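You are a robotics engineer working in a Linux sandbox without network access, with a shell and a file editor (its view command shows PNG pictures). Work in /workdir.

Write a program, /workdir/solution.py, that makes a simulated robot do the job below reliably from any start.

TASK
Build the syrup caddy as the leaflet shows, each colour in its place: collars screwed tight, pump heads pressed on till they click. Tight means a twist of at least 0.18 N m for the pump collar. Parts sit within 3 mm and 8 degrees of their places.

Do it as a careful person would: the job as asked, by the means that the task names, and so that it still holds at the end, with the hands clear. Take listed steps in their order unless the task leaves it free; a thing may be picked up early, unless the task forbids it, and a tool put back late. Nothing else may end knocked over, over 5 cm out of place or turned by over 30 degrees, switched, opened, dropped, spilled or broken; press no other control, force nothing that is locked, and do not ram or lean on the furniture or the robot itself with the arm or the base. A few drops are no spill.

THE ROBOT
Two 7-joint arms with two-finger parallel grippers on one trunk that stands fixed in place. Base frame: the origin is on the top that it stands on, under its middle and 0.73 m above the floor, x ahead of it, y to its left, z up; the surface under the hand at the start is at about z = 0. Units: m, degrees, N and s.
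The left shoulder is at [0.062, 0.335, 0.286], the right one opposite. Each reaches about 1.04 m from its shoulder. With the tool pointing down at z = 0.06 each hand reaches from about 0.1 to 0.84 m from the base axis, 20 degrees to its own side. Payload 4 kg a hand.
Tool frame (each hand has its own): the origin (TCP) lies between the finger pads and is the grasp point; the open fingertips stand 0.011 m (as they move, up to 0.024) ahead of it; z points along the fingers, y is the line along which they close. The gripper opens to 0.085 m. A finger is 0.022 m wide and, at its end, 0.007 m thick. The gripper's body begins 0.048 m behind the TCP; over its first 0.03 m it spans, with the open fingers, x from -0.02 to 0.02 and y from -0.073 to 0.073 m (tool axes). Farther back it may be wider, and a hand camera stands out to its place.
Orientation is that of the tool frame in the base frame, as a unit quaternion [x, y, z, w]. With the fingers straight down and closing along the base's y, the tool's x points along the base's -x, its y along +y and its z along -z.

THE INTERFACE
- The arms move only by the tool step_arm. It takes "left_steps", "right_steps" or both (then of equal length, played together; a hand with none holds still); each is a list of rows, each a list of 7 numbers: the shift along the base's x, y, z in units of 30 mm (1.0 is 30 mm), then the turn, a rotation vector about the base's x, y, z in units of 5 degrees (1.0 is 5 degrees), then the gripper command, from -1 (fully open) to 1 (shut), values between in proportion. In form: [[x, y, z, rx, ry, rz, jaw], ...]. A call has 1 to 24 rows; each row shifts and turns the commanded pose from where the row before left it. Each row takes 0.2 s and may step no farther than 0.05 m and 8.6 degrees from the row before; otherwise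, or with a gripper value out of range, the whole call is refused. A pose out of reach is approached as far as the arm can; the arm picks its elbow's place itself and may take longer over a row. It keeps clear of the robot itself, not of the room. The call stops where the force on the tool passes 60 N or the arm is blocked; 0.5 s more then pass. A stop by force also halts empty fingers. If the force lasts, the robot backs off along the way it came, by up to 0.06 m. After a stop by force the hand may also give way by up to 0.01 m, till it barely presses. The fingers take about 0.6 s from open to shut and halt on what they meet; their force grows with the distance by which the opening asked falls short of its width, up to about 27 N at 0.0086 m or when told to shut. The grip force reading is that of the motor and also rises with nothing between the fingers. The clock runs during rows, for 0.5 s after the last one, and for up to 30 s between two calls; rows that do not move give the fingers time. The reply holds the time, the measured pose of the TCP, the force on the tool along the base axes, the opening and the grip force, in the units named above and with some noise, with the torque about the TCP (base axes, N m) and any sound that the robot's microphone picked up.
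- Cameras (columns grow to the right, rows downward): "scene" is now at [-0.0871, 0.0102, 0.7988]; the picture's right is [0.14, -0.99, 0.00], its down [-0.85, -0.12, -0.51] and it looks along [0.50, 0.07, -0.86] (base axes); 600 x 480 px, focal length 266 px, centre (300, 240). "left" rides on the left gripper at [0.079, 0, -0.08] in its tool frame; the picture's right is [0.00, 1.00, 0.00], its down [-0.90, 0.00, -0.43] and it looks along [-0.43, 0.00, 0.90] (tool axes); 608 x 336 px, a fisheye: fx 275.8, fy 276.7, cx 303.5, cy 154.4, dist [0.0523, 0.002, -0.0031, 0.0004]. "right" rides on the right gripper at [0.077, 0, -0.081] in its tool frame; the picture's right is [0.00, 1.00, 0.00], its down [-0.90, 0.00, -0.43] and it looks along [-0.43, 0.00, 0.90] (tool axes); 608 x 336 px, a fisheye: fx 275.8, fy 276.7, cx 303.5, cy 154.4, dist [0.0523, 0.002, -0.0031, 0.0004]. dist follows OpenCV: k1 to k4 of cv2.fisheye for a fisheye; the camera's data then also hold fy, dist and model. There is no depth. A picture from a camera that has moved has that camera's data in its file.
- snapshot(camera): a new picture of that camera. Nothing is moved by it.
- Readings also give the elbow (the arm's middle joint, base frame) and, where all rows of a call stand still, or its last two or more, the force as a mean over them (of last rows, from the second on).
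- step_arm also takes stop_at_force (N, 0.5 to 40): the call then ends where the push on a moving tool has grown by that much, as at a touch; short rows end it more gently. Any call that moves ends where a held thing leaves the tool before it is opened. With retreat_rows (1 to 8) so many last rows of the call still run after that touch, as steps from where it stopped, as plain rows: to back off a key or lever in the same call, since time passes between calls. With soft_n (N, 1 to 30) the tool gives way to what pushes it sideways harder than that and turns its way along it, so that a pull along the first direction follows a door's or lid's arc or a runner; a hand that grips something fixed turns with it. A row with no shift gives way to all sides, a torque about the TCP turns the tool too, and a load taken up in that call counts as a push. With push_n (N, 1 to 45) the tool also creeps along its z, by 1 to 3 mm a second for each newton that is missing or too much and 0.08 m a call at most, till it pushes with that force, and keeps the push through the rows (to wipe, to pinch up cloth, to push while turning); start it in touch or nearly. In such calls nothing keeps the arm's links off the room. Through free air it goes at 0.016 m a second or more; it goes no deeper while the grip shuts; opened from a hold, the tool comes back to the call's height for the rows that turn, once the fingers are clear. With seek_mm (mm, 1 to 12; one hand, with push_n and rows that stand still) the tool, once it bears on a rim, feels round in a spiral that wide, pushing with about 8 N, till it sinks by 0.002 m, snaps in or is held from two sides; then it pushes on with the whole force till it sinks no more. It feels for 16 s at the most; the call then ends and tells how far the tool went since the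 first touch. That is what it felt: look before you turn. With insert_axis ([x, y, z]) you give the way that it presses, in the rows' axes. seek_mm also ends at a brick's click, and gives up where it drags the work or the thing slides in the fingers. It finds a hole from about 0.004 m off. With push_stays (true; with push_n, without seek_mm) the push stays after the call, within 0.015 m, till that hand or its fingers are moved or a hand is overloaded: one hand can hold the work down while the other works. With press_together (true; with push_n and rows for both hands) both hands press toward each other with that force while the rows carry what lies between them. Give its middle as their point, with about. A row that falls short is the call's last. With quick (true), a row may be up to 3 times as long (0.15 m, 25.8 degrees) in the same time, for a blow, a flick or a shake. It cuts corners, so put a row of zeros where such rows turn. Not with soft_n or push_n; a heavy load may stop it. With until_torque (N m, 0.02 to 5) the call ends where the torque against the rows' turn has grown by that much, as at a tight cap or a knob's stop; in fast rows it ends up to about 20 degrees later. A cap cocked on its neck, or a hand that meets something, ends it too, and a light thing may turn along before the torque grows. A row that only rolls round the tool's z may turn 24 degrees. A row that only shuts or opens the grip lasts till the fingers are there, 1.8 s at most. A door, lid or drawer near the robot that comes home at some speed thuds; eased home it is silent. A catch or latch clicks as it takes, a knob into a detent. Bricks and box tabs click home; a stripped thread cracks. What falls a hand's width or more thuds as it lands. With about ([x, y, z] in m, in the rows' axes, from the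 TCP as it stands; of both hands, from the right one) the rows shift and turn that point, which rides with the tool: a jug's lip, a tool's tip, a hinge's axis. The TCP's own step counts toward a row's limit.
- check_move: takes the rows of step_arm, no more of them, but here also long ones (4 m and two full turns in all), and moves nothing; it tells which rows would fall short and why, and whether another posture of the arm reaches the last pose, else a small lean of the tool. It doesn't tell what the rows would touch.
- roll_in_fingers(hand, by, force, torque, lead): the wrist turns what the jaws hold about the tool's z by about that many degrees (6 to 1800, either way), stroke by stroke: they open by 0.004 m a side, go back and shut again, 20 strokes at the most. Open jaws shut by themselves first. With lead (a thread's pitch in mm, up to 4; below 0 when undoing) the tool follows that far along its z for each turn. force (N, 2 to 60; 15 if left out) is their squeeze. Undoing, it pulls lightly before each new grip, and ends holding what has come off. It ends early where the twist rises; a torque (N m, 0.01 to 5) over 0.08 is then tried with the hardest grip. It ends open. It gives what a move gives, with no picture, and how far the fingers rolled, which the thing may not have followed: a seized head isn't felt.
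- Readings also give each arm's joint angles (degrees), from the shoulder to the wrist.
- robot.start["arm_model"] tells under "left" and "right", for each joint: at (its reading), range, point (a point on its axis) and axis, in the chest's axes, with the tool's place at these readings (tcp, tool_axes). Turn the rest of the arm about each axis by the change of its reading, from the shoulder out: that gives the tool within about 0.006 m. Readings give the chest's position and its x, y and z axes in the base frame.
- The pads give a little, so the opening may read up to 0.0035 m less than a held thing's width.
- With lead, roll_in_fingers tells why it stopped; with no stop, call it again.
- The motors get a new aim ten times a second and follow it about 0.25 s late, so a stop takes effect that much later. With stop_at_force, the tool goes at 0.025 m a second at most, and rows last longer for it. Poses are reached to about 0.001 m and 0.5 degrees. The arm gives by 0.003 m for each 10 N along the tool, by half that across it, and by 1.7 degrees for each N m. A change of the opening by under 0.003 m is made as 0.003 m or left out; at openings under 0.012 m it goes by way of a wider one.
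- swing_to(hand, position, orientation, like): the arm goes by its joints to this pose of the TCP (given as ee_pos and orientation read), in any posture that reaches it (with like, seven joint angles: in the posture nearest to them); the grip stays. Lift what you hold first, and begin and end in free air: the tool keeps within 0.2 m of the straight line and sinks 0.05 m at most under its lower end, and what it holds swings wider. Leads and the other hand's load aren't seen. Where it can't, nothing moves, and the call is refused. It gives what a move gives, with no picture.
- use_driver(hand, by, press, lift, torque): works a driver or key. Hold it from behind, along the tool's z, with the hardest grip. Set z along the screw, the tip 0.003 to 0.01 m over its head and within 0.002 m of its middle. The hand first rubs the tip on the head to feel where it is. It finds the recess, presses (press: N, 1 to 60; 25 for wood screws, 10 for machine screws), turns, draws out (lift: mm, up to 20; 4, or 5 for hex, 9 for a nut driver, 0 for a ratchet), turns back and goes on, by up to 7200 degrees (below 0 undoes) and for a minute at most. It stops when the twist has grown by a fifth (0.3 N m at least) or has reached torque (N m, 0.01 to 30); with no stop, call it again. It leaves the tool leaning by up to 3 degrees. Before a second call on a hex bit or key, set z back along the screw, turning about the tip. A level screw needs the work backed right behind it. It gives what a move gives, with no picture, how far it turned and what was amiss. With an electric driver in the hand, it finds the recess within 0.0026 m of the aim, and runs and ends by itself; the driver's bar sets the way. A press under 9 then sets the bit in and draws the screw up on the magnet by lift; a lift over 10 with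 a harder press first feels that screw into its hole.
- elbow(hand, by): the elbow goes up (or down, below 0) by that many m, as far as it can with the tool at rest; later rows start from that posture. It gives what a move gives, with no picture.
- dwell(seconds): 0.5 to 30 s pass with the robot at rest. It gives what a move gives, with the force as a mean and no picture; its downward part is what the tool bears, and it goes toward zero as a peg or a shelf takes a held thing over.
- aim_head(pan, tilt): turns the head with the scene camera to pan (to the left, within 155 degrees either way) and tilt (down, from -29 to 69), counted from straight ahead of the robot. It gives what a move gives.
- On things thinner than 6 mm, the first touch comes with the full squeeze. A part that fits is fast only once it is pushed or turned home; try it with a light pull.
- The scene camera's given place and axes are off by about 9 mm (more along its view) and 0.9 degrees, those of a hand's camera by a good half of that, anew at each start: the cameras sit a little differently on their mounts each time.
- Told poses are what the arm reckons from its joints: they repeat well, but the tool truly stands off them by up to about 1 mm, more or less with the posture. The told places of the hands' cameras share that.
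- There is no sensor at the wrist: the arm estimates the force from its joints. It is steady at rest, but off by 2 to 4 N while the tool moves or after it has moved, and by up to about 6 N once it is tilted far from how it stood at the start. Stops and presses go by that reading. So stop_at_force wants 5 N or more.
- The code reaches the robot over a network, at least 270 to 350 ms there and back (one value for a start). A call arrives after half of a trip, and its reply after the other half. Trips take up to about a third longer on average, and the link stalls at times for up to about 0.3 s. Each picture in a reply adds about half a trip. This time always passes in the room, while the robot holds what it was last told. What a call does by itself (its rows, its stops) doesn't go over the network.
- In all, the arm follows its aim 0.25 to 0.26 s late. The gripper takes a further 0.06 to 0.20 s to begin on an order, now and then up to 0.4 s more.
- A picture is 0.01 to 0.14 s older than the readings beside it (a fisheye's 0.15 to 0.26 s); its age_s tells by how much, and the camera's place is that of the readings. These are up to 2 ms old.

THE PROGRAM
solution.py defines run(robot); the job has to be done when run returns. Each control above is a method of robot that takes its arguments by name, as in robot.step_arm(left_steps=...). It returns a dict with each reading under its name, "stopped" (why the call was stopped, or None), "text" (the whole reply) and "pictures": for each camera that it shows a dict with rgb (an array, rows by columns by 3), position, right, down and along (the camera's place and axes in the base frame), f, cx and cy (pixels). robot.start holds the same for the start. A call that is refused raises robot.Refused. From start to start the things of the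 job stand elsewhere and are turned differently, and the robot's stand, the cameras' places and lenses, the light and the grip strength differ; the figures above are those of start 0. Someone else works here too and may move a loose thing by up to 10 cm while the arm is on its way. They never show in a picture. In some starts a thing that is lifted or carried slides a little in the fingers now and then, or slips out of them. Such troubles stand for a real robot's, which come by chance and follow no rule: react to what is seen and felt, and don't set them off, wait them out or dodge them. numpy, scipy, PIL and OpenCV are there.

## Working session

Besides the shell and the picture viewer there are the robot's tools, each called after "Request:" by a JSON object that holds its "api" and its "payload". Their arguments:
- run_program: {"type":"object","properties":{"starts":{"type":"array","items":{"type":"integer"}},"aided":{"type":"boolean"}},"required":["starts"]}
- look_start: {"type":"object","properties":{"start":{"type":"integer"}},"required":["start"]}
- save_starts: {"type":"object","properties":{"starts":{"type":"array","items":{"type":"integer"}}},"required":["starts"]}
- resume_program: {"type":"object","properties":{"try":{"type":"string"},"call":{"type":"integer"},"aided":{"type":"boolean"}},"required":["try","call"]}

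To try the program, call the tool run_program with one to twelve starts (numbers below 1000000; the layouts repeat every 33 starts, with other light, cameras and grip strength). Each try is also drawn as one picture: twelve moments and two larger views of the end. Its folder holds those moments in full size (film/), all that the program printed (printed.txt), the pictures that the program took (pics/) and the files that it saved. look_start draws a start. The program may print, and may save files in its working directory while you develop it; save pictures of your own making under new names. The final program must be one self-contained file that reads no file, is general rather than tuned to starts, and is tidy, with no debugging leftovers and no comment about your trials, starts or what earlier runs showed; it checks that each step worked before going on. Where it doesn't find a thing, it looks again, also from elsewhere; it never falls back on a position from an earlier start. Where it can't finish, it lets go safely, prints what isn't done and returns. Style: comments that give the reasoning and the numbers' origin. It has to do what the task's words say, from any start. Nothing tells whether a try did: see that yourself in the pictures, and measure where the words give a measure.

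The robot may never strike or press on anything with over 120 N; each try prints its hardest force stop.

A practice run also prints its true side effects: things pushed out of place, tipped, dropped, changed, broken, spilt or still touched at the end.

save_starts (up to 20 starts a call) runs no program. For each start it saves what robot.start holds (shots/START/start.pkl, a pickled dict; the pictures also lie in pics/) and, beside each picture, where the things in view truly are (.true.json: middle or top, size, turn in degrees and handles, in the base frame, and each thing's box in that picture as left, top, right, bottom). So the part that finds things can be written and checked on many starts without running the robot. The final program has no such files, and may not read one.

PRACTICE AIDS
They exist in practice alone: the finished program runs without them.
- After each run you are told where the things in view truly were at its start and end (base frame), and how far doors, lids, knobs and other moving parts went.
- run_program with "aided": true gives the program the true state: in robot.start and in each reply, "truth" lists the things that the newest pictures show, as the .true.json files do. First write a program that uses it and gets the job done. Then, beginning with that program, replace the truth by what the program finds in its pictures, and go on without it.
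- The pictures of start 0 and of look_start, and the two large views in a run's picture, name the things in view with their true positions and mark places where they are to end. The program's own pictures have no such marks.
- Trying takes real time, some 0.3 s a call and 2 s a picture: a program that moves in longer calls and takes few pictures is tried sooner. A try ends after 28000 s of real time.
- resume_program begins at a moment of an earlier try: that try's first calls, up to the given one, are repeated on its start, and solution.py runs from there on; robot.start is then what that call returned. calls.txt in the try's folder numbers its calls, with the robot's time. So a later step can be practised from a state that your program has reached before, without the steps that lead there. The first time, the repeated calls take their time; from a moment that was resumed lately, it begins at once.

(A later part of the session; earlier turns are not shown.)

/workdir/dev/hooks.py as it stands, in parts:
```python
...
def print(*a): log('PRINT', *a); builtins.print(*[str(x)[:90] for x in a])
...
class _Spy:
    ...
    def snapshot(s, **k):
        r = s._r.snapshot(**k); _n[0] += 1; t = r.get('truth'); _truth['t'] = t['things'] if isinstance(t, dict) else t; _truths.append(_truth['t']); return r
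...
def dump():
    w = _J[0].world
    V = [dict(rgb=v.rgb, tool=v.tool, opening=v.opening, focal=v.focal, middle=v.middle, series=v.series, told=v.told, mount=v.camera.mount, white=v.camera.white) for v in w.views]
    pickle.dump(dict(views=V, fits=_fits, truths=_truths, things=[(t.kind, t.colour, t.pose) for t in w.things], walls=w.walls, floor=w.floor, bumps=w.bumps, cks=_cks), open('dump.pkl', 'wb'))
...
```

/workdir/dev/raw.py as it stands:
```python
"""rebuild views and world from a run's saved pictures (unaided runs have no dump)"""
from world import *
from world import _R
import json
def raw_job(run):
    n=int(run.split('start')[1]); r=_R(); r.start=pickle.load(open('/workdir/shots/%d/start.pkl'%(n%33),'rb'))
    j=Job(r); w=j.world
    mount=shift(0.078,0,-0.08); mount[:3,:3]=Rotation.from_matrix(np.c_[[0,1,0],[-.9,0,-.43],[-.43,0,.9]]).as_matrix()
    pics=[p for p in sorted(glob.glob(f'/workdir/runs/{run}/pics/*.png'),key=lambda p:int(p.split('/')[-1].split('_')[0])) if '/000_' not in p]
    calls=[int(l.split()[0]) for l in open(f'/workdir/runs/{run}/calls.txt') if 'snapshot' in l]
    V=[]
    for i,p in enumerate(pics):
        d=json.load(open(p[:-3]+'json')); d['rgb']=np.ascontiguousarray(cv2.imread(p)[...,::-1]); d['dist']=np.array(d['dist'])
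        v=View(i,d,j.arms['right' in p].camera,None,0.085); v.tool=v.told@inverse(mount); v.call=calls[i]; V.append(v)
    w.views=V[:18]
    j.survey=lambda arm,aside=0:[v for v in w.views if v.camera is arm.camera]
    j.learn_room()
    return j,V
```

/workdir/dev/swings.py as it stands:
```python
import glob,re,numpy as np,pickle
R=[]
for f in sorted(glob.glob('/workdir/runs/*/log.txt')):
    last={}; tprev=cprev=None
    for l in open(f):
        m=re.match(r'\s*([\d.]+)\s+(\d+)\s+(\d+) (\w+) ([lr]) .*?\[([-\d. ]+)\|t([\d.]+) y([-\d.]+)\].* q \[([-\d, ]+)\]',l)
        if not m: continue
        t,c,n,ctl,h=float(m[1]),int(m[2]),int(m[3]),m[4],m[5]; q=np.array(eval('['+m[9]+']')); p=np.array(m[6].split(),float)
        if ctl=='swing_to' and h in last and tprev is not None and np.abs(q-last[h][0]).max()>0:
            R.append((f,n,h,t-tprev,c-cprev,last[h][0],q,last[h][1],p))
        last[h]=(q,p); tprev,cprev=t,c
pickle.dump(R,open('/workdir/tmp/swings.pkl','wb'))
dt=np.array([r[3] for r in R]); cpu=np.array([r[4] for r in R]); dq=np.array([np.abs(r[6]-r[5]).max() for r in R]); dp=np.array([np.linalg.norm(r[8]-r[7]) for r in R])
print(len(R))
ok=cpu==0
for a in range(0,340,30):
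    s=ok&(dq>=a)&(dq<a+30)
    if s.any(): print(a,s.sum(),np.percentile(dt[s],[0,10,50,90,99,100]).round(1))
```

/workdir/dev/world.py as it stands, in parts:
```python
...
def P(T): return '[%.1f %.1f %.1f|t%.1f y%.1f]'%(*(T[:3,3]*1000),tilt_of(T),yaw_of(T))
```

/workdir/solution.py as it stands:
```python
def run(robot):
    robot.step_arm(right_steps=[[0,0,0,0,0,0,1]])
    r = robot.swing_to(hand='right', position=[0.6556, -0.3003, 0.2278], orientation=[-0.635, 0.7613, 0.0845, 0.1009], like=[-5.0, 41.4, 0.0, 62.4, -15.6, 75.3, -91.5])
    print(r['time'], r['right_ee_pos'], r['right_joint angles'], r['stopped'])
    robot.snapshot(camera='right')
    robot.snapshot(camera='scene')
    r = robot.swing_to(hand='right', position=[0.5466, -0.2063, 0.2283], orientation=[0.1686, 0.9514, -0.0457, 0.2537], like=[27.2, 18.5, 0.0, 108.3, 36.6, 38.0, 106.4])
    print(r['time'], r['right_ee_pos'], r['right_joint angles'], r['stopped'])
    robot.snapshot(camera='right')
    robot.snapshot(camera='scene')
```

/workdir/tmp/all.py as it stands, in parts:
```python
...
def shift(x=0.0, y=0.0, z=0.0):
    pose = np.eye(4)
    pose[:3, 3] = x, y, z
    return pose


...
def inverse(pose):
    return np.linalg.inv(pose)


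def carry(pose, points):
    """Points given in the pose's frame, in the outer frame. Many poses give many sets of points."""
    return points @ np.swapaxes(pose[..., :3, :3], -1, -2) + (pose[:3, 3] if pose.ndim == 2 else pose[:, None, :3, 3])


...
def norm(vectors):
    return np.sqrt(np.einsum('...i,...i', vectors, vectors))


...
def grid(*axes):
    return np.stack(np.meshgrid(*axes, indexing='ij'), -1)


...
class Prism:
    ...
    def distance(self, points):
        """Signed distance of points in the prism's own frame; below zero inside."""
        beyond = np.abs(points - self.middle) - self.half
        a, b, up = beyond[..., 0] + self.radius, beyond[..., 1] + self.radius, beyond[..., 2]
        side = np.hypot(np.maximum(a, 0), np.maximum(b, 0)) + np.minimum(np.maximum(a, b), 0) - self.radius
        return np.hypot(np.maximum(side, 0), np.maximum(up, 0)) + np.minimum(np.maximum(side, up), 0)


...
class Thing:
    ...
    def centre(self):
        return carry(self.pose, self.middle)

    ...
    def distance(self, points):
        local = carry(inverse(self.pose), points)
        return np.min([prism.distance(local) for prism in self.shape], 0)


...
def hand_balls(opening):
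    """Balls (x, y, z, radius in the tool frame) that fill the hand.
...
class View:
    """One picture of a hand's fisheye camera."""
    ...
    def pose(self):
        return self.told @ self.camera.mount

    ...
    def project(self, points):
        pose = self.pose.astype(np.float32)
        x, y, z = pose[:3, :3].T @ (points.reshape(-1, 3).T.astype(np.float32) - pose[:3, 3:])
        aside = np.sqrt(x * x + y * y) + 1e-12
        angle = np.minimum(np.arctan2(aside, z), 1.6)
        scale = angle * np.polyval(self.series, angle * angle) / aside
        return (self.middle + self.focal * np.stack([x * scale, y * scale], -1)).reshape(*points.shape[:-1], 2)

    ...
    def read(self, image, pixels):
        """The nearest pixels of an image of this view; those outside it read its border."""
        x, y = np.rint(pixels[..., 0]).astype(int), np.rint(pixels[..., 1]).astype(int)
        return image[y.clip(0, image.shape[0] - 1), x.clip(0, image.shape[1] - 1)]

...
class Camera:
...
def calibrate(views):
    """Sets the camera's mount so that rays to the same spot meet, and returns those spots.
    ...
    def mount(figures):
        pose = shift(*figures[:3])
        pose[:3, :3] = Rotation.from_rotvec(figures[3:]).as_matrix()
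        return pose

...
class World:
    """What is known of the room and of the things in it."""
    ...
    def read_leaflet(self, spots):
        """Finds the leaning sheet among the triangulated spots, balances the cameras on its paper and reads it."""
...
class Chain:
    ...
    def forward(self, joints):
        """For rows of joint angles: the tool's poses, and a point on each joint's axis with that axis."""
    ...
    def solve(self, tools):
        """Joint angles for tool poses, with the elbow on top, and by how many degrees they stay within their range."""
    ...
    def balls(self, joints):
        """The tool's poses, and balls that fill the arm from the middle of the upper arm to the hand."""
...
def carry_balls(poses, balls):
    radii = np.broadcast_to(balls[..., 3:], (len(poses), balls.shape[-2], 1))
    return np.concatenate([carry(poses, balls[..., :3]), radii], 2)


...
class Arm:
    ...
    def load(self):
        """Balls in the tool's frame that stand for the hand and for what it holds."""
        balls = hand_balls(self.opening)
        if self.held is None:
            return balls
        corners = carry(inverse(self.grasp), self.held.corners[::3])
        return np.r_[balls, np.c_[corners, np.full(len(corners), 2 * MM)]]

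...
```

View /workdir/runs/032_start188/film.png

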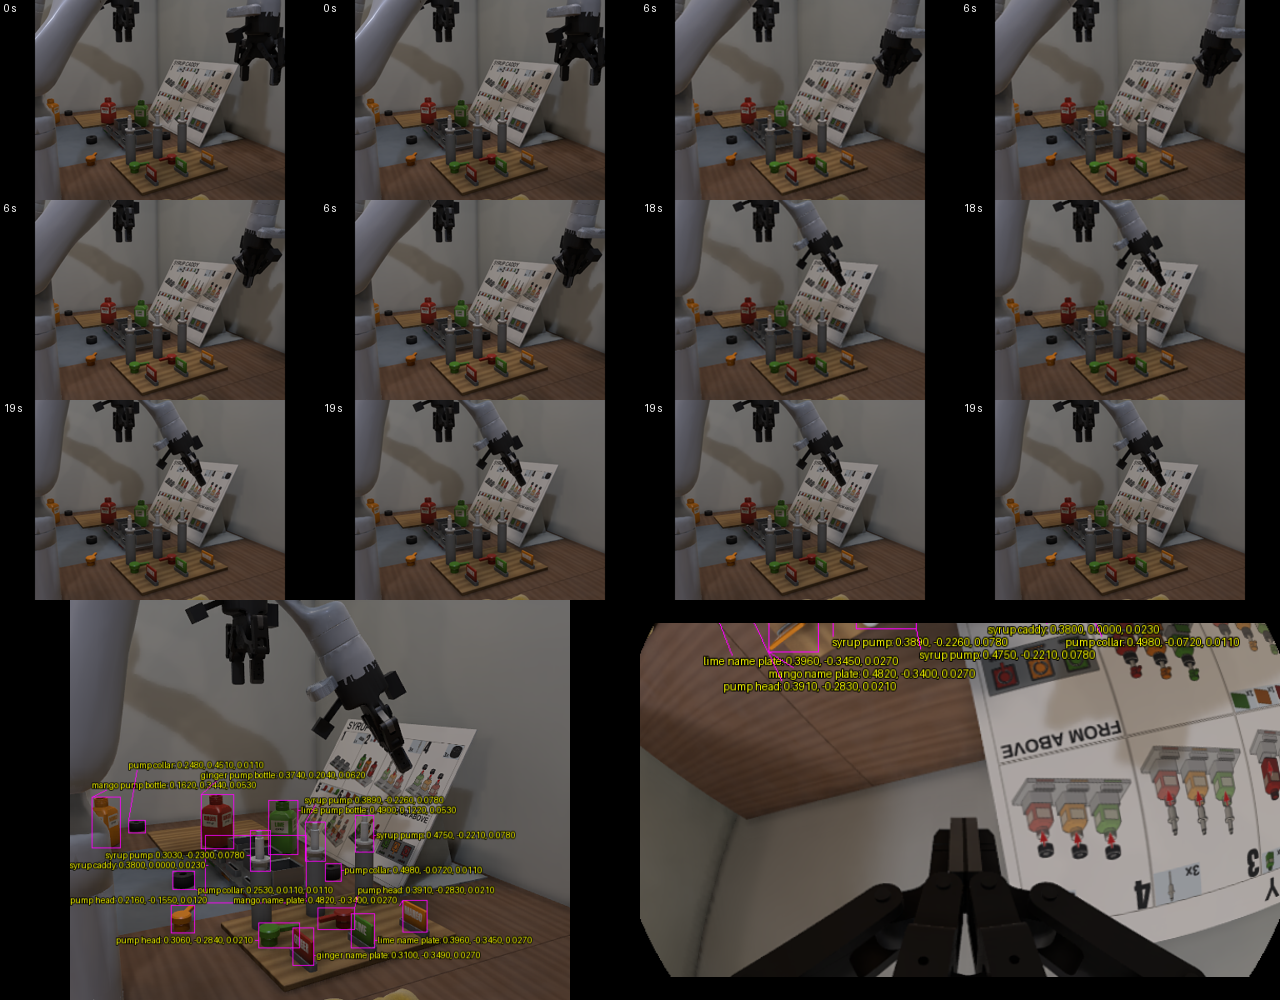

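```bash
cd /workdir && cp tmp/final_027.py solution.py; ls runs/032_start188/film runs/032_start188/pics
```

```text
runs/032_start188/film:
00_0s.png
01_0s.png
02_6s.png
03_6s.png
04_6s.png
05_6s.png
06_18s.png
07_18s.png
08_19s.png
09_19s.png
10_19s.png
11_19s.png

runs/032_start188/pics:
000_left.json
000_left.png
000_right.json
000_right.png
000_scene.json
000_scene.png
004_right.json
004_right.png
005_scene.json
005_scene.png
008_right.json
008_right.png
009_scene.json
009_scene.png
```

```bash
cd /workdir && cat > dev/x5.py <<'EOF'
from raw import *
j,V=raw_job('028_start188')
w=j.world; a=j.arms[1]
old=w.leaflet
L=[v for v in V if 620<=v.call<=636]; R=[v for v in V if 664<=v.call<=680]
for v in R: v.opening=0.004
w2=World(); w2.views=L+R
keep=[(v.camera,v.camera.mount.copy()) for v in (L[0],R[0])]
for c,m in keep: c.mount=Camera().mount
w2.read_leaflet(np.concatenate([calibrate(L),calibrate(R)]))
for t in (old,w2.leaflet): print(P(t.pose),'centre',t.centre.round(3),'right edge',carry(t.pose,np.array([[.21,0,0],[.21,0,.3]])).round(3).tolist())
A,B=[[v for v in V if v.call==c][0].tool for c in (615,617)]
J=np.linspace(*a.chain.solve(np.array([A,B]))[0],40); tools,links=a.chain.balls(J)
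ring=np.array([[.014+.029*np.cos(t),0,.008+.029*np.sin(t),.002] for t in np.linspace(0,6.28,24)])
for t in (old,w2.leaflet):
    for name,b in (('plate',ring),('hand',hand_balls(.004))):
        b=carry_balls(tools,b); print(name,round(1000*(t.distance(b[...,:3])-b[...,3]).min()))
EOF
cd dev && python3 x5.py
```

```text
[545.2 -1.7 0.0|t29.8 y-90.2] centre [ 0.62  -0.002  0.13 ] right edge [[0.544, -0.212, 0.0], [0.693, -0.212, 0.26]]
[495.8 97.0 0.0|t31.1 y-106.5] centre [0.57  0.075 0.128] right edge [[0.436, -0.104, 0.0], [0.585, -0.148, 0.257]]
plate 38
hand 48
plate 54
hand 24
```

```bash
cd /workdir && cat > dev/leaf.py <<'EOF'
import glob,cv2,numpy as np
out=[]
for d in sorted(glob.glob('/workdir/runs/0*_start*')):
    fs=sorted(glob.glob(d+'/film/*.png'))
    if len(fs)<12 or int(fs[-1].split('_')[-1][:-5])<900: continue
    a,b=(cv2.imread(f,0) for f in (fs[0],fs[-1]))
    if a.shape!=b.shape: continue
    # the leaflet is the brightest large patch of the first frame
    g=cv2.GaussianBlur(a,(0,0),2); m=(g>np.percentile(g,93)).astype(np.uint8); m=cv2.morphologyEx(m,cv2.MORPH_CLOSE,np.ones((15,15)))
    n,lab,st,_=cv2.connectedComponentsWithStats(m); k=1+st[1:,4].argmax(); m=lab==k
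    hp=lambda x: cv2.GaussianBlur(x.astype(np.float32),(0,0),1)-cv2.GaussianBlur(x.astype(np.float32),(0,0),4)
    out.append((np.corrcoef(hp(a)[m],hp(b)[m])[0,1],d.split('/')[-1],fs[0],fs[-1]))
out.sort(); print(len(out)); print([(round(c,2),n) for c,n,_,_ in out[:14]])
ims=[np.vstack([cv2.resize(cv2.imread(f),(250,200),interpolation=cv2.INTER_AREA) for f in o[2:]]) for o in out[:12]]
for im,o in zip(ims,out): cv2.putText(im,o[1],(4,14),0,.5,(0,255,255))
cv2.imwrite('/workdir/tmp/z.png',np.vstack([np.hstack(ims[:6]),np.hstack(ims[6:])]))
EOF
python3 dev/leaf.py
```

```text
130
[(np.float64(-0.09), '016_start23'), (np.float64(-0.06), '015_start0'), (np.float64(-0.04), '015_start52'), (np.float64(-0.04), '013_start0'), (np.float64(-0.04), '022_start155'), (np.float64(-0.04), '018_start76'), (np.float64(-0.03), '020_start149'), (np.float64(-0.03), '014_start0'), (np.float64(-0.01), '028_start184'), (np.float64(-0.01), '031_start188'), (np.float64(-0.01), '022_start157'), (np.float64(-0.01), '019_start135'), (np.float64(-0.01), '015_start48'), (np.float64(-0.01), '028_start185')]
```

View /workdir/tmp/z.png

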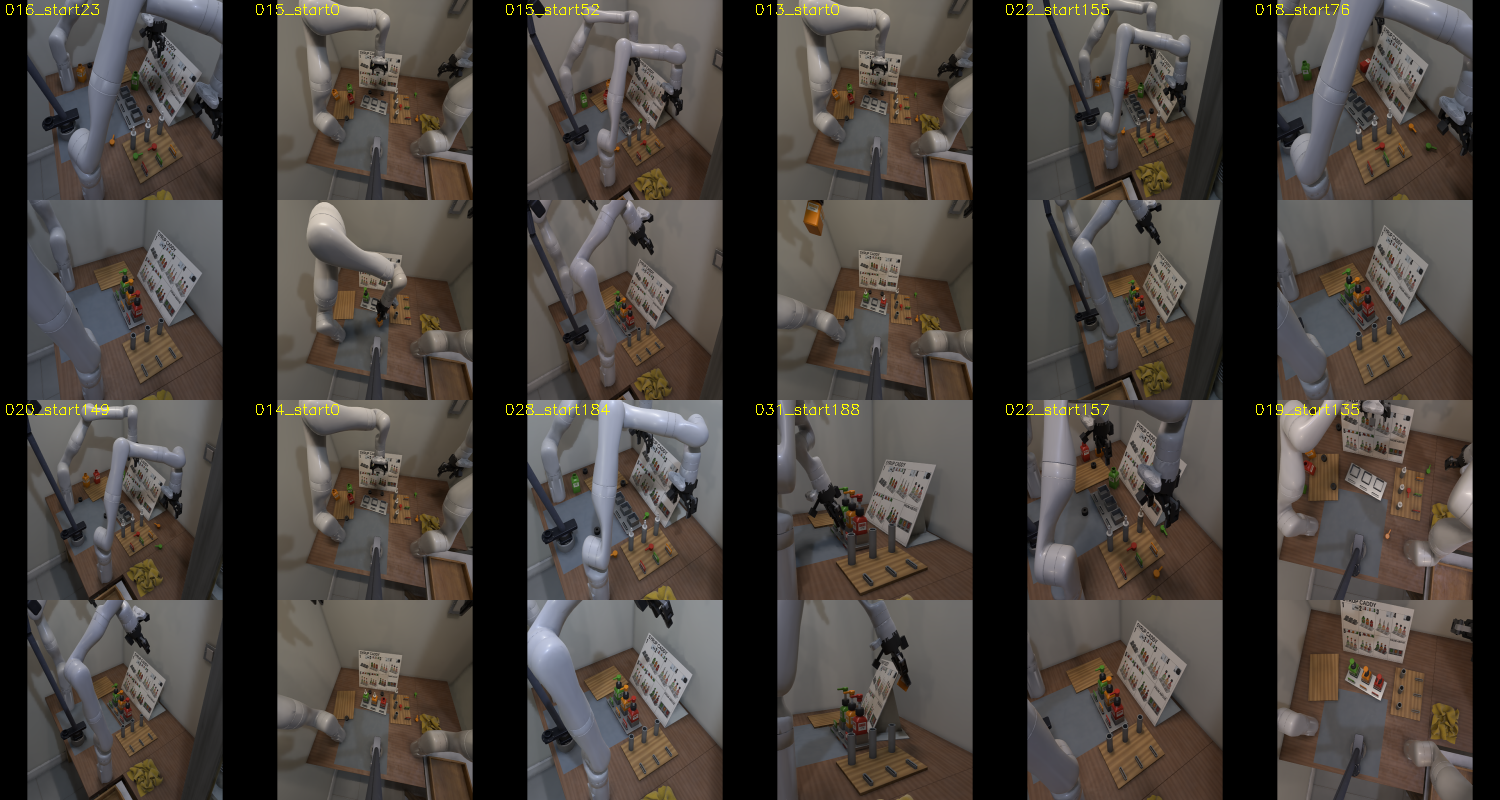

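```bash
cd /workdir && cat > dev/leaf.py <<'EOF'
from raw import *
def light(run):
    mount=shift(0.078,0,-0.08); mount[:3,:3]=Rotation.from_matrix(np.c_[[0,1,0],[-.9,0,-.43],[-.43,0,.9]]).as_matrix()
    pics=[p for p in sorted(glob.glob(f'/workdir/runs/{run}/pics/*.png'),key=lambda p:int(p.split('/')[-1].split('_')[0])) if '/000_' not in p]
    cams=[Camera(),Camera()]; V=[]
    for i,p in enumerate(pics[:18]+pics[-30:]):
        d=json.load(open(p[:-3]+'json')); d['rgb']=np.ascontiguousarray(cv2.imread(p)[...,::-1]); d['dist']=np.array(d['dist'])
        v=View(i,d,cams['right' in p],None,0.085 if i<18 else 0.04); v.tool=v.told@inverse(mount); V.append(v)
    w=World(); w.views=V[:18]; w.read_leaflet(np.concatenate([calibrate(V[:9]),calibrate(V[9:18])]))
    return w,V
for d in sorted(glob.glob('/workdir/runs/0*_start*')):
    run=d.split('/')[-1]
    if run[:3] not in sys.argv[1:]: continue
    w,V=light(run)
    pts=carry(w.leaflet.pose,grid(np.arange(-200,201,5),[0],np.arange(10,291,5))[:,0]*MM)
    def face(v):
        px=v.project(pts); ok=(v.read(v.clear,px)>0)&((pts-v.eye)@v.pose[:3,2]>0.03)
        g=v.rgb.astype(np.float32).sum(-1); a=v.read(g,px).astype(np.float32)
        return (cv2.GaussianBlur(a,(0,0),1)-cv2.GaussianBlur(a,(0,0),4)).clip(-40,40),ok
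    F=[face(v) for v in V]
    ref=np.ma.median(np.ma.array([a for a,_ in F[:18]],mask=[~ok for _,ok in F[:18]]),0).filled(0)
    c=[np.corrcoef(a[ok],ref[ok])[0,1] for a,ok in F[18:] if ok.mean()>.25]
    print(run[4:],'%.2f'%max(c[-8:] or [np.nan]),end='; ',flush=True)
EOF
cd dev && (python3 leaf.py 027 > ../tmp/leaf1.txt 2>&1 & python3 leaf.py 028 022 > ../tmp/leaf2.txt 2>&1; wait); cat ../tmp/leaf1.txt ../tmp/leaf2.txt
```

```text
start170 0.90; start171 0.92; start172 0.95; start173 0.97; start174 0.98; start175 0.96; start176 0.96; start177 0.89; start178 0.82; start179 0.88; start180 0.88; start181 0.93; start155 0.85; start156 0.90; start157 0.93; start158 0.96; start159 0.91; start160 0.96; start161 0.92; start162 0.97; start163 0.92; start164 0.92; start165 0.96; start166 0.92; start182 0.97; start183 0.94; start184 0.89; start185 0.94; start186 0.96; start187 0.92; start188 0.05; start189 0.90; start190 0.95; start191 0.96; start192 0.96; start193 0.96; 
```

```bash
cd /workdir && cat > dev/x5.py <<'EOF'
from raw import *
r=type('R',(),{})(); r.start=pickle.load(open('/workdir/shots/%d/start.pkl'%(188%33),'rb')); a=Job(r).arms[1]
J=np.radians(np.linspace([-4.5, 41.3, 1.1, 62.9, -16.5, 75.1, -90.7],[27.2, 18.5, 0.0, 108.3, 36.6, 38.0, 106.4],7))[1:]
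s="def run(robot):\n"
for q,T in zip(J,a.chain.forward(J)[0]):
    s+=f"    r = robot.swing_to(hand='right', position={T[:3,3].round(4).tolist()}, orientation={Rotation.from_matrix(T[:3,:3]).as_quat().round(4).tolist()}, like={np.degrees(q).round(1).tolist()})\n    print(r['time'], r['right_ee_pos'], r['right_contact_force'], r['stopped'])\n    robot.snapshot(camera='scene')\n"
open('/workdir/solution.py','w').write(s)
EOF
cd dev && python3 x5.py
```

```text
(no output)
```

Request:
{"api": "resume_program", "payload": {"try": "028_start188", "call": 615, "aided": true}}

```text
start 188: the program ran to its end; ended at 2054 s after 12 calls; force stops 0; side effects: sp plate1 is still touched; picture: runs/033_start188/film.png
truly, at the start (base frame, m): syrup caddy middle [0.38, 0.0, 0.023], turned -90.0 degrees; lime pump bottle middle [0.49, 0.122, 0.053], turned -129.0 degrees; syrup pump middle [0.303, -0.23, 0.078], turned -87.0 degrees; lime name plate middle [0.396, -0.345, 0.027], turned -87.0 degrees; mango pump bottle middle [0.162, 0.344, 0.053], turned -39.0 degrees; syrup pump middle [0.389, -0.226, 0.078], turned -87.0 degrees; mango name plate middle [0.482, -0.34, 0.027], turned -87.0 degrees; ginger pump bottle middle [0.374, 0.204, 0.062], turned -50.0 degrees; syrup pump middle [0.475, -0.221, 0.078], turned -87.0 degrees; ginger name plate middle [0.31, -0.349, 0.027], turned -87.0 degrees; pump collar middle [0.253, 0.011, 0.011], turned -35.0 degrees; pump head middle [0.306, -0.284, 0.021], turned 84.0 degrees; pump collar middle [0.248, 0.451, 0.011], turned 3.0 degrees; pump head middle [0.216, -0.155, 0.012], turned 144.0 degrees; pump collar middle [0.498, -0.072, 0.011], turned -118.0 degrees; pump head middle [0.391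, -0.283, 0.021], turned -87.0 degrees
truly, at the end (base frame, m): syrup caddy middle [0.38, 0.0, 0.023], turned -90.0 degrees; lime pump bottle middle [0.397, 0.087, 0.066], turned -90.0 degrees; syrup pump middle [0.397, -0.087, 0.092], turned -75.0 degrees; lime name plate middle [0.34, 0.088, 0.031], turned 89.0 degrees; mango pump bottle middle [0.396, -0.001, 0.066], turned -90.0 degrees; syrup pump middle [0.397, 0.0, 0.092], turned -73.0 degrees; mango name plate middle [0.538, -0.204, 0.213], turned -20.0 degrees; ginger pump bottle middle [0.397, -0.088, 0.066], turned -90.0 degrees; syrup pump middle [0.397, 0.088, 0.092], turned -23.0 degrees; ginger name plate middle [0.34, -0.088, 0.031], turned -90.0 degrees; pump collar middle [0.397, -0.088, 0.116], turned -64.0 degrees; pump head middle [0.384, 0.088, 0.162], turned -90.0 degrees; pump collar middle [0.397, 0.087, 0.116], turned 7.0 degrees; pump head middle [0.384, 0.0, 0.162], turned -90.0 degrees; pump collar middle [0.396, -0.001, 0.116], turned -115.0 degrees; pump head middle [0.384, -0.087, 0.162], turned -90.0 degrees
2036.5 [0.633, -0.2907, 0.2158] [2.3, 1.2, 0.3] None
2040.0 [0.6135, -0.2822, 0.2114] [2.0, 1.8, -0.3] None
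2043.2 [0.5969, -0.2717, 0.2121] [1.2, -0.1, 0.4] None
2046.6 [0.5818, -0.2567, 0.2167] [1.3, 0.9, -0.1] None
2049.9 [0.5663, -0.2348, 0.2227] [1.3, -0.4, 1.1] None
2053.3 [0.546, -0.2068, 0.2275] [2.8, 0.2, 0.8] None
```

```bash
cd /workdir && cp tmp/final_027.py solution.py; python3 - <<'EOF'
import glob,cv2,numpy as np
fs=sorted(glob.glob('runs/033_start188/pics/*scene.png'),key=lambda p:int(p.split('/')[-1].split('_')[0]))[-6:]
print(fs)
ims=[cv2.resize((255*(cv2.imread(f)[20:240,180:480]/255.)**.7).astype(np.uint8),None,fx=1.7,fy=1.7,interpolation=cv2.INTER_CUBIC) for f in fs]
cv2.imwrite('tmp/z.png',np.vstack([np.hstack(ims[:3]),np.hstack(ims[3:])]))
EOF
```

```text
['runs/033_start188/pics/682_scene.png', 'runs/033_start188/pics/684_scene.png', 'runs/033_start188/pics/686_scene.png', 'runs/033_start188/pics/688_scene.png', 'runs/033_start188/pics/690_scene.png', 'runs/033_start188/pics/692_scene.png']
```

View /workdir/tmp/z.png

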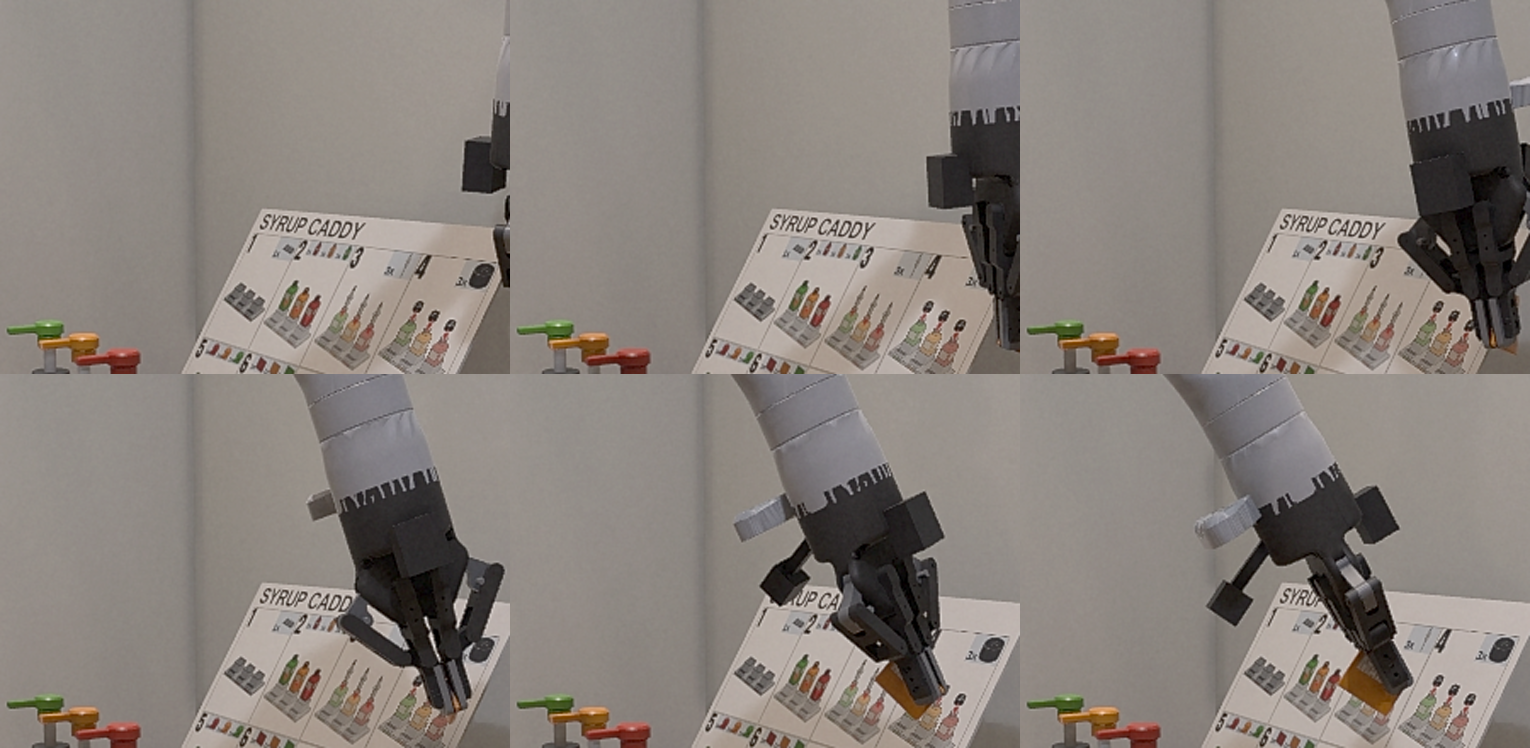

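```bash
cd /workdir && cat > solution.py <<'EOF'
def run(robot):
    r = robot.swing_to(hand='right', position=[0.5466, -0.2063, 0.2583], orientation=[0.1686, 0.9514, -0.0457, 0.2537], like=[27.2, 18.5, 0.0, 108.3, 36.6, 38.0, 106.4])
    print(r['time'], r['right_ee_pos'], r['right_joint angles'], r['stopped'], r.get('heard'), r['text'][-300:])
    robot.swing_to(hand='right', position=[0.5466, -0.2063, 0.2283], orientation=[0.1686, 0.9514, -0.0457, 0.2537], like=[27.2, 18.5, 0.0, 108.3, 36.6, 38.0, 106.4])
    robot.snapshot(camera='right')
EOF
```

```text
(no output)
```

Request:
{"api": "resume_program", "payload": {"try": "028_start188", "call": 615, "aided": true}}

```text
start 188: the program ran to its end; ended at 2047 s after 3 calls; force stops 0; side effects: sp plate1 is still touched; picture: runs/034_start188/film.png
truly, at the start (base frame, m): syrup caddy middle [0.38, 0.0, 0.023], turned -90.0 degrees; lime pump bottle middle [0.49, 0.122, 0.053], turned -129.0 degrees; syrup pump middle [0.303, -0.23, 0.078], turned -87.0 degrees; lime name plate middle [0.396, -0.345, 0.027], turned -87.0 degrees; mango pump bottle middle [0.162, 0.344, 0.053], turned -39.0 degrees; syrup pump middle [0.389, -0.226, 0.078], turned -87.0 degrees; mango name plate middle [0.482, -0.34, 0.027], turned -87.0 degrees; ginger pump bottle middle [0.374, 0.204, 0.062], turned -50.0 degrees; syrup pump middle [0.475, -0.221, 0.078], turned -87.0 degrees; ginger name plate middle [0.31, -0.349, 0.027], turned -87.0 degrees; pump collar middle [0.253, 0.011, 0.011], turned -35.0 degrees; pump head middle [0.306, -0.284, 0.021], turned 84.0 degrees; pump collar middle [0.248, 0.451, 0.011], turned 3.0 degrees; pump head middle [0.216, -0.155, 0.012], turned 144.0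 degrees; pump collar middle [0.498, -0.072, 0.011], turned -118.0 degrees; pump head middle [0.391, -0.283, 0.021], turned -87.0 degrees
truly, at the end (base frame, m): syrup caddy middle [0.38, 0.0, 0.023], turned -90.0 degrees; lime pump bottle middle [0.397, 0.087, 0.066], turned -90.0 degrees; syrup pump middle [0.397, -0.087, 0.092], turned -75.0 degrees; lime name plate middle [0.34, 0.088, 0.031], turned 89.0 degrees; mango pump bottle middle [0.396, -0.001, 0.066], turned -90.0 degrees; syrup pump middle [0.397, 0.0, 0.092], turned -73.0 degrees; mango name plate middle [0.539, -0.203, 0.214], turned -20.0 degrees; ginger pump bottle middle [0.397, -0.088, 0.066], turned -90.0 degrees; syrup pump middle [0.397, 0.088, 0.092], turned -23.0 degrees; ginger name plate middle [0.34, -0.088, 0.031], turned -90.0 degrees; pump collar middle [0.397, -0.088, 0.116], turned -64.0 degrees; pump head middle [0.384, 0.088, 0.162], turned -90.0 degrees; pump collar middle [0.397, 0.087, 0.116], turned 7.0 degrees; pump head middle [0.384, 0.0, 0.162], turned -90.0 degrees; pump collar middle [0.396, -0.001, 0.116], turned -115.0 degrees; pump head middle [0.384, -0.087, 0.162], turned -90.0 degrees
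2044.9 [0.5473, -0.2062, 0.2581] [23.2, 16.5, -5.1, 104.8, 34.9, 43.5, 109.4] None None  -0.2, 0.8]
right_ft_torque: [-0.14, 0.46, -0.4]
right_grip_width: 0.0038
right_gripper_force: 34.8
right_joint angles: [23.2, 16.5, -5.1, 104.8, 34.9, 43.5, 109.4]
right_elbow: [0.171, -0.2881, 0.69]
chest position: [-0.0, 0.0, 0.2858]
chest axes: [[1.0, 0.0, 0.0], [0.0, 1.0, 0.0], [0.0, 0.0, 1.0]]
```

```bash
cd /workdir && cp tmp/final_027.py solution.py; python3 - <<'EOF'
import glob,cv2,numpy as np
last=lambda r: sorted(glob.glob(f'runs/{r}_start188/pics/*right.png'),key=lambda p:int(p.split('/')[-1].split('_')[0]))[-1]
fs=['runs/028_start188/pics/681_right.png',last('031'),last('034'),last('032')]
print(fs)
ims=[cv2.resize((255*(cv2.imread(f)/255.)**.7).astype(np.uint8),None,fx=.8,fy=.8) for f in fs]
cv2.imwrite('tmp/z.png',np.vstack([np.hstack(ims[:2]),np.hstack(ims[2:])]))
EOF
```

```text
['runs/028_start188/pics/681_right.png', 'runs/031_start188/pics/682_right.png', 'runs/034_start188/pics/683_right.png', 'runs/032_start188/pics/008_right.png']
```

View /workdir/tmp/z.png

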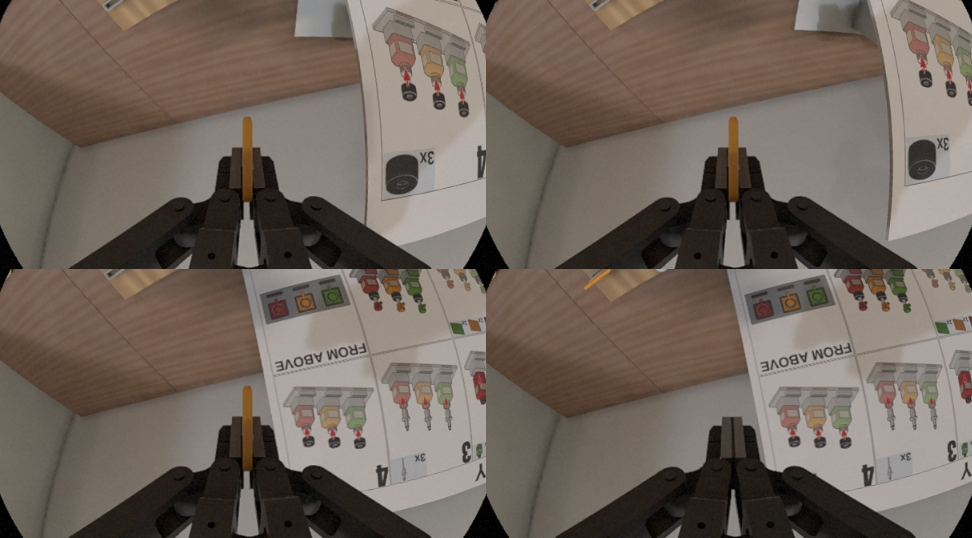

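```bash
cd /workdir && cat >> dev/swings.py <<'EOF'
b,a=np.polyfit(dq[ok&(dq>20)],dt[ok&(dq>20)],1); res=dt-(a+b*dq)
print(a,b,np.percentile(res[ok&(dq>20)],[1,10,50,90,99,99.9]).round(2))
s=np.flatnonzero((res-cpu>1.6)&(dq>20))
print(len(s))
for i in s[np.argsort(-(res-cpu)[s])][:25]:
    r=R[i]; print(r[0].split('/')[-2],r[1],r[2],'%.1f cpu %d dq %d'%(res[i],cpu[i],dq[i]),r[7].round(),r[8].round(),(r[6]-r[5]).tolist())
EOF
python3 dev/swings.py | tail -28; grep -l "was refused" runs/*/printed.txt runs/*/log.txt | wc -l; grep -h "swing_to" runs/028*/calls.txt runs/027*/calls.txt | grep -vc "swing_to$"; grep -h "swing_to" runs/028*/calls.txt runs/027*/calls.txt | grep -v "swing_to$" | head -3
```

```text
210 9 [11.8 11.9 12.2 12.6 12.7 12.7]
1.3074108928917412 0.050230098119090655 [-0.72 -0.47 -0.07  0.43  1.08  3.08]
41
020_start150 89 l 11.7 cpu 0 dq 80 [430.  24. 206.] [361. -45. 237.] [14, -4, 3, 1, -3, 2, -80]
019_start142 112 r 10.0 cpu 0 dq 77 [568. 284. 204.] [298. 122. 301.] [-9, -39, -1, 37, -60, 6, -77]
015_start43 119 r 9.0 cpu 0 dq 89 [568. 286. 204.] [189. 187. 140.] [8, -14, 1, 24, -57, 14, -89]
017_start70 321 l 6.8 cpu 0 dq 55 [ 166. -422.  237.] [ 488. -105.  283.] [-55, -19, -41, 47, -1, 4, -49]
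014_start8 175 r 5.7 cpu 0 dq 89 [484. 122. 223.] [372. 170. 257.] [-3, -3, -1, 12, -27, 2, -89]
017_start69 430 r 3.9 cpu 0 dq 49 [360. -27. 375.] [354.  67. 318.] [31, 12, 2, -27, 35, -4, 49]
020_start144 345 l 3.3 cpu 0 dq 61 [ 192. -335.  239.] [ 264. -137.  234.] [-36, -19, 1, 61, -43, -16, -43]
018_start83 481 l 3.2 cpu 0 dq 46 [210. -60. 238.] [131. -19. 231.] [-28, 8, 0, 15, -46, 12, -42]
026_start161 338 r 3.1 cpu 0 dq 52 [176. 433. 219.] [372.  50. 234.] [-52, -21, 2, 50, -37, 8, -41]
020_start169 201 l 3.1 cpu 0 dq 54 [ 294. -204.  221.] [182. -82. 243.] [-26, -11, 3, 30, -54, 3, -51]
018_start77 294 r 3.0 cpu 0 dq 53 [246. 330. 218.] [303. 193. 312.] [-30, -27, 0, 53, -40, -20, -32]
021_start136 343 l 2.9 cpu 0 dq 77 [ 186. -377.  236.] [ 328. -170.  276.] [-35, -15, 1, 34, -36, 4, -77]
018_start76 433 r 2.9 cpu 0 dq 99 [194.  28. 224.] [361. -14. 384.] [-62, -4, 4, 17, -79, 16, -99]
017_start55 259 r 2.7 cpu 0 dq 113 [354. 264. 219.] [317. 148. 294.] [-27, -23, -2, 47, -43, -15, 113]
014_start1 121 l 5.7 cpu 3 dq 150 [563. 357. 207.] [157. -61. 233.] [46, 12, -4, 16, -43, 20, 150]
017_start88 498 l 2.5 cpu 0 dq 71 [358.  27. 388.] [289.   3. 274.] [33, 6, -3, -12, 49, -11, 71]
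016_start32 357 l 3.5 cpu 1 dq 165 [ 322. -128.  239.] [360.  14. 365.] [-53, -19, 5, 50, -80, 3, -165]
018_start71 398 l 7.5 cpu 5 dq 148 [405. -38. 221.] [398.  96. 308.] [-50, -2, -2, 32, -54, 10, 148]
013_start3 277 l 15.4 cpu 13 dq 54 [393. 389. 198.] [350. 310. 660.] [-8, -35, -2, -53, -26, 36, -54]
018_start68 556 r 3.3 cpu 1 dq 216 [ 508. -562.  221.] [362. -14. 383.] [32, -20, 1, 41, -78, 7, -216]
017_start88 535 r 2.3 cpu 0 dq 96 [361. -23. 393.] [328.  34. 303.] [32, 5, -1, -6, 42, -16, 96]
017_start34 570 l 3.3 cpu 1 dq 148 [271. -58. 224.] [364.  15. 382.] [-55, 1, 4, 18, -73, 27, -148]
025_start158 531 l 2.2 cpu 0 dq 126 [ 460. -149.  224.] [395. -31. 295.] [-26, -16, 1, 32, -40, 1, -126]
019_start133 123 l 5.2 cpu 3 dq 150 [564. 356. 207.] [157. -60. 233.] [44, 12, -6, 16, -42, 19, 150]
017_start34 522 r 2.1 cpu 0 dq 68 [357. -24. 391.] [318.  14. 290.] [32, 5, -2, -5, 42, -16, 68]
18
0
```

```bash
cd /workdir/dev && (python3 leaf.py 016 017 018 019 020 021 025 026 > ../tmp/leaf3.txt 2>&1 &) ; cat > surv.py <<'EOF'
"""survey accuracy over runs' raw pictures: surv.py OUT RUN..."""
from raw import *
out={}
for d in sorted(glob.glob('/workdir/runs/0*_start*')):
    run=d.split('/')[-1]
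    if run[:3] not in sys.argv[2:]: continue
    n=int(run.split('start')[1]); t0=time.time()
    j,V=raw_job(run,18)
    out[run]=[(p.kind,p.colour,p.sure,*(err(p,ALLT[n%33]) if p.pose is not None else (np.full(3,99.),99,99,0))) for p in [j.world.caddy]+j.parts],time.time()-t0
pickle.dump(out,open(f'/workdir/tmp/{sys.argv[1]}.pkl','wb'))
EOF
cat > survr.py <<'EOF'
import pickle,sys,numpy as np
for name in sys.argv[1:]:
    O={}
    for n in name.split('+'): O.update(pickle.load(open(f'/workdir/tmp/{n}.pkl','rb')))
    print(name,len(O),'time %.1f'%np.mean([t for _,t in O.values()]))
    for kind in ('caddy','bottle','pump','collar','head','plate'):
        R=[(r,x) for r,(L,_) in O.items() for x in L if x[0]==kind]
        e=np.array([np.linalg.norm(x[3][:2]) for _,x in R]); y=np.array([abs(x[4]) for _,x in R])
        print(' ',kind,'unsure',sum(not x[2] for _,x in R),'xy',np.percentile(e,[50,95,100]).round(1),'yaw',np.percentile(y,[50,95,100]).round(1),[(r[-3:],x[1],round(float(x[4]))) for r,x in R if abs(x[4])>4 and kind=='plate'])
EOF
sed -i 's/^def raw_job(run):/def raw_job(run,upto=None):/; s/    for i,p in enumerate(pics):/    for i,p in enumerate(pics[:upto]):/' raw.py && python3 surv.py s_old 022 027 028 && python3 survr.py s_old
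```

```text
Still running in the background as job /tmp/bash_jobs.1000/70d105ab00b2 (pid 14862).
```

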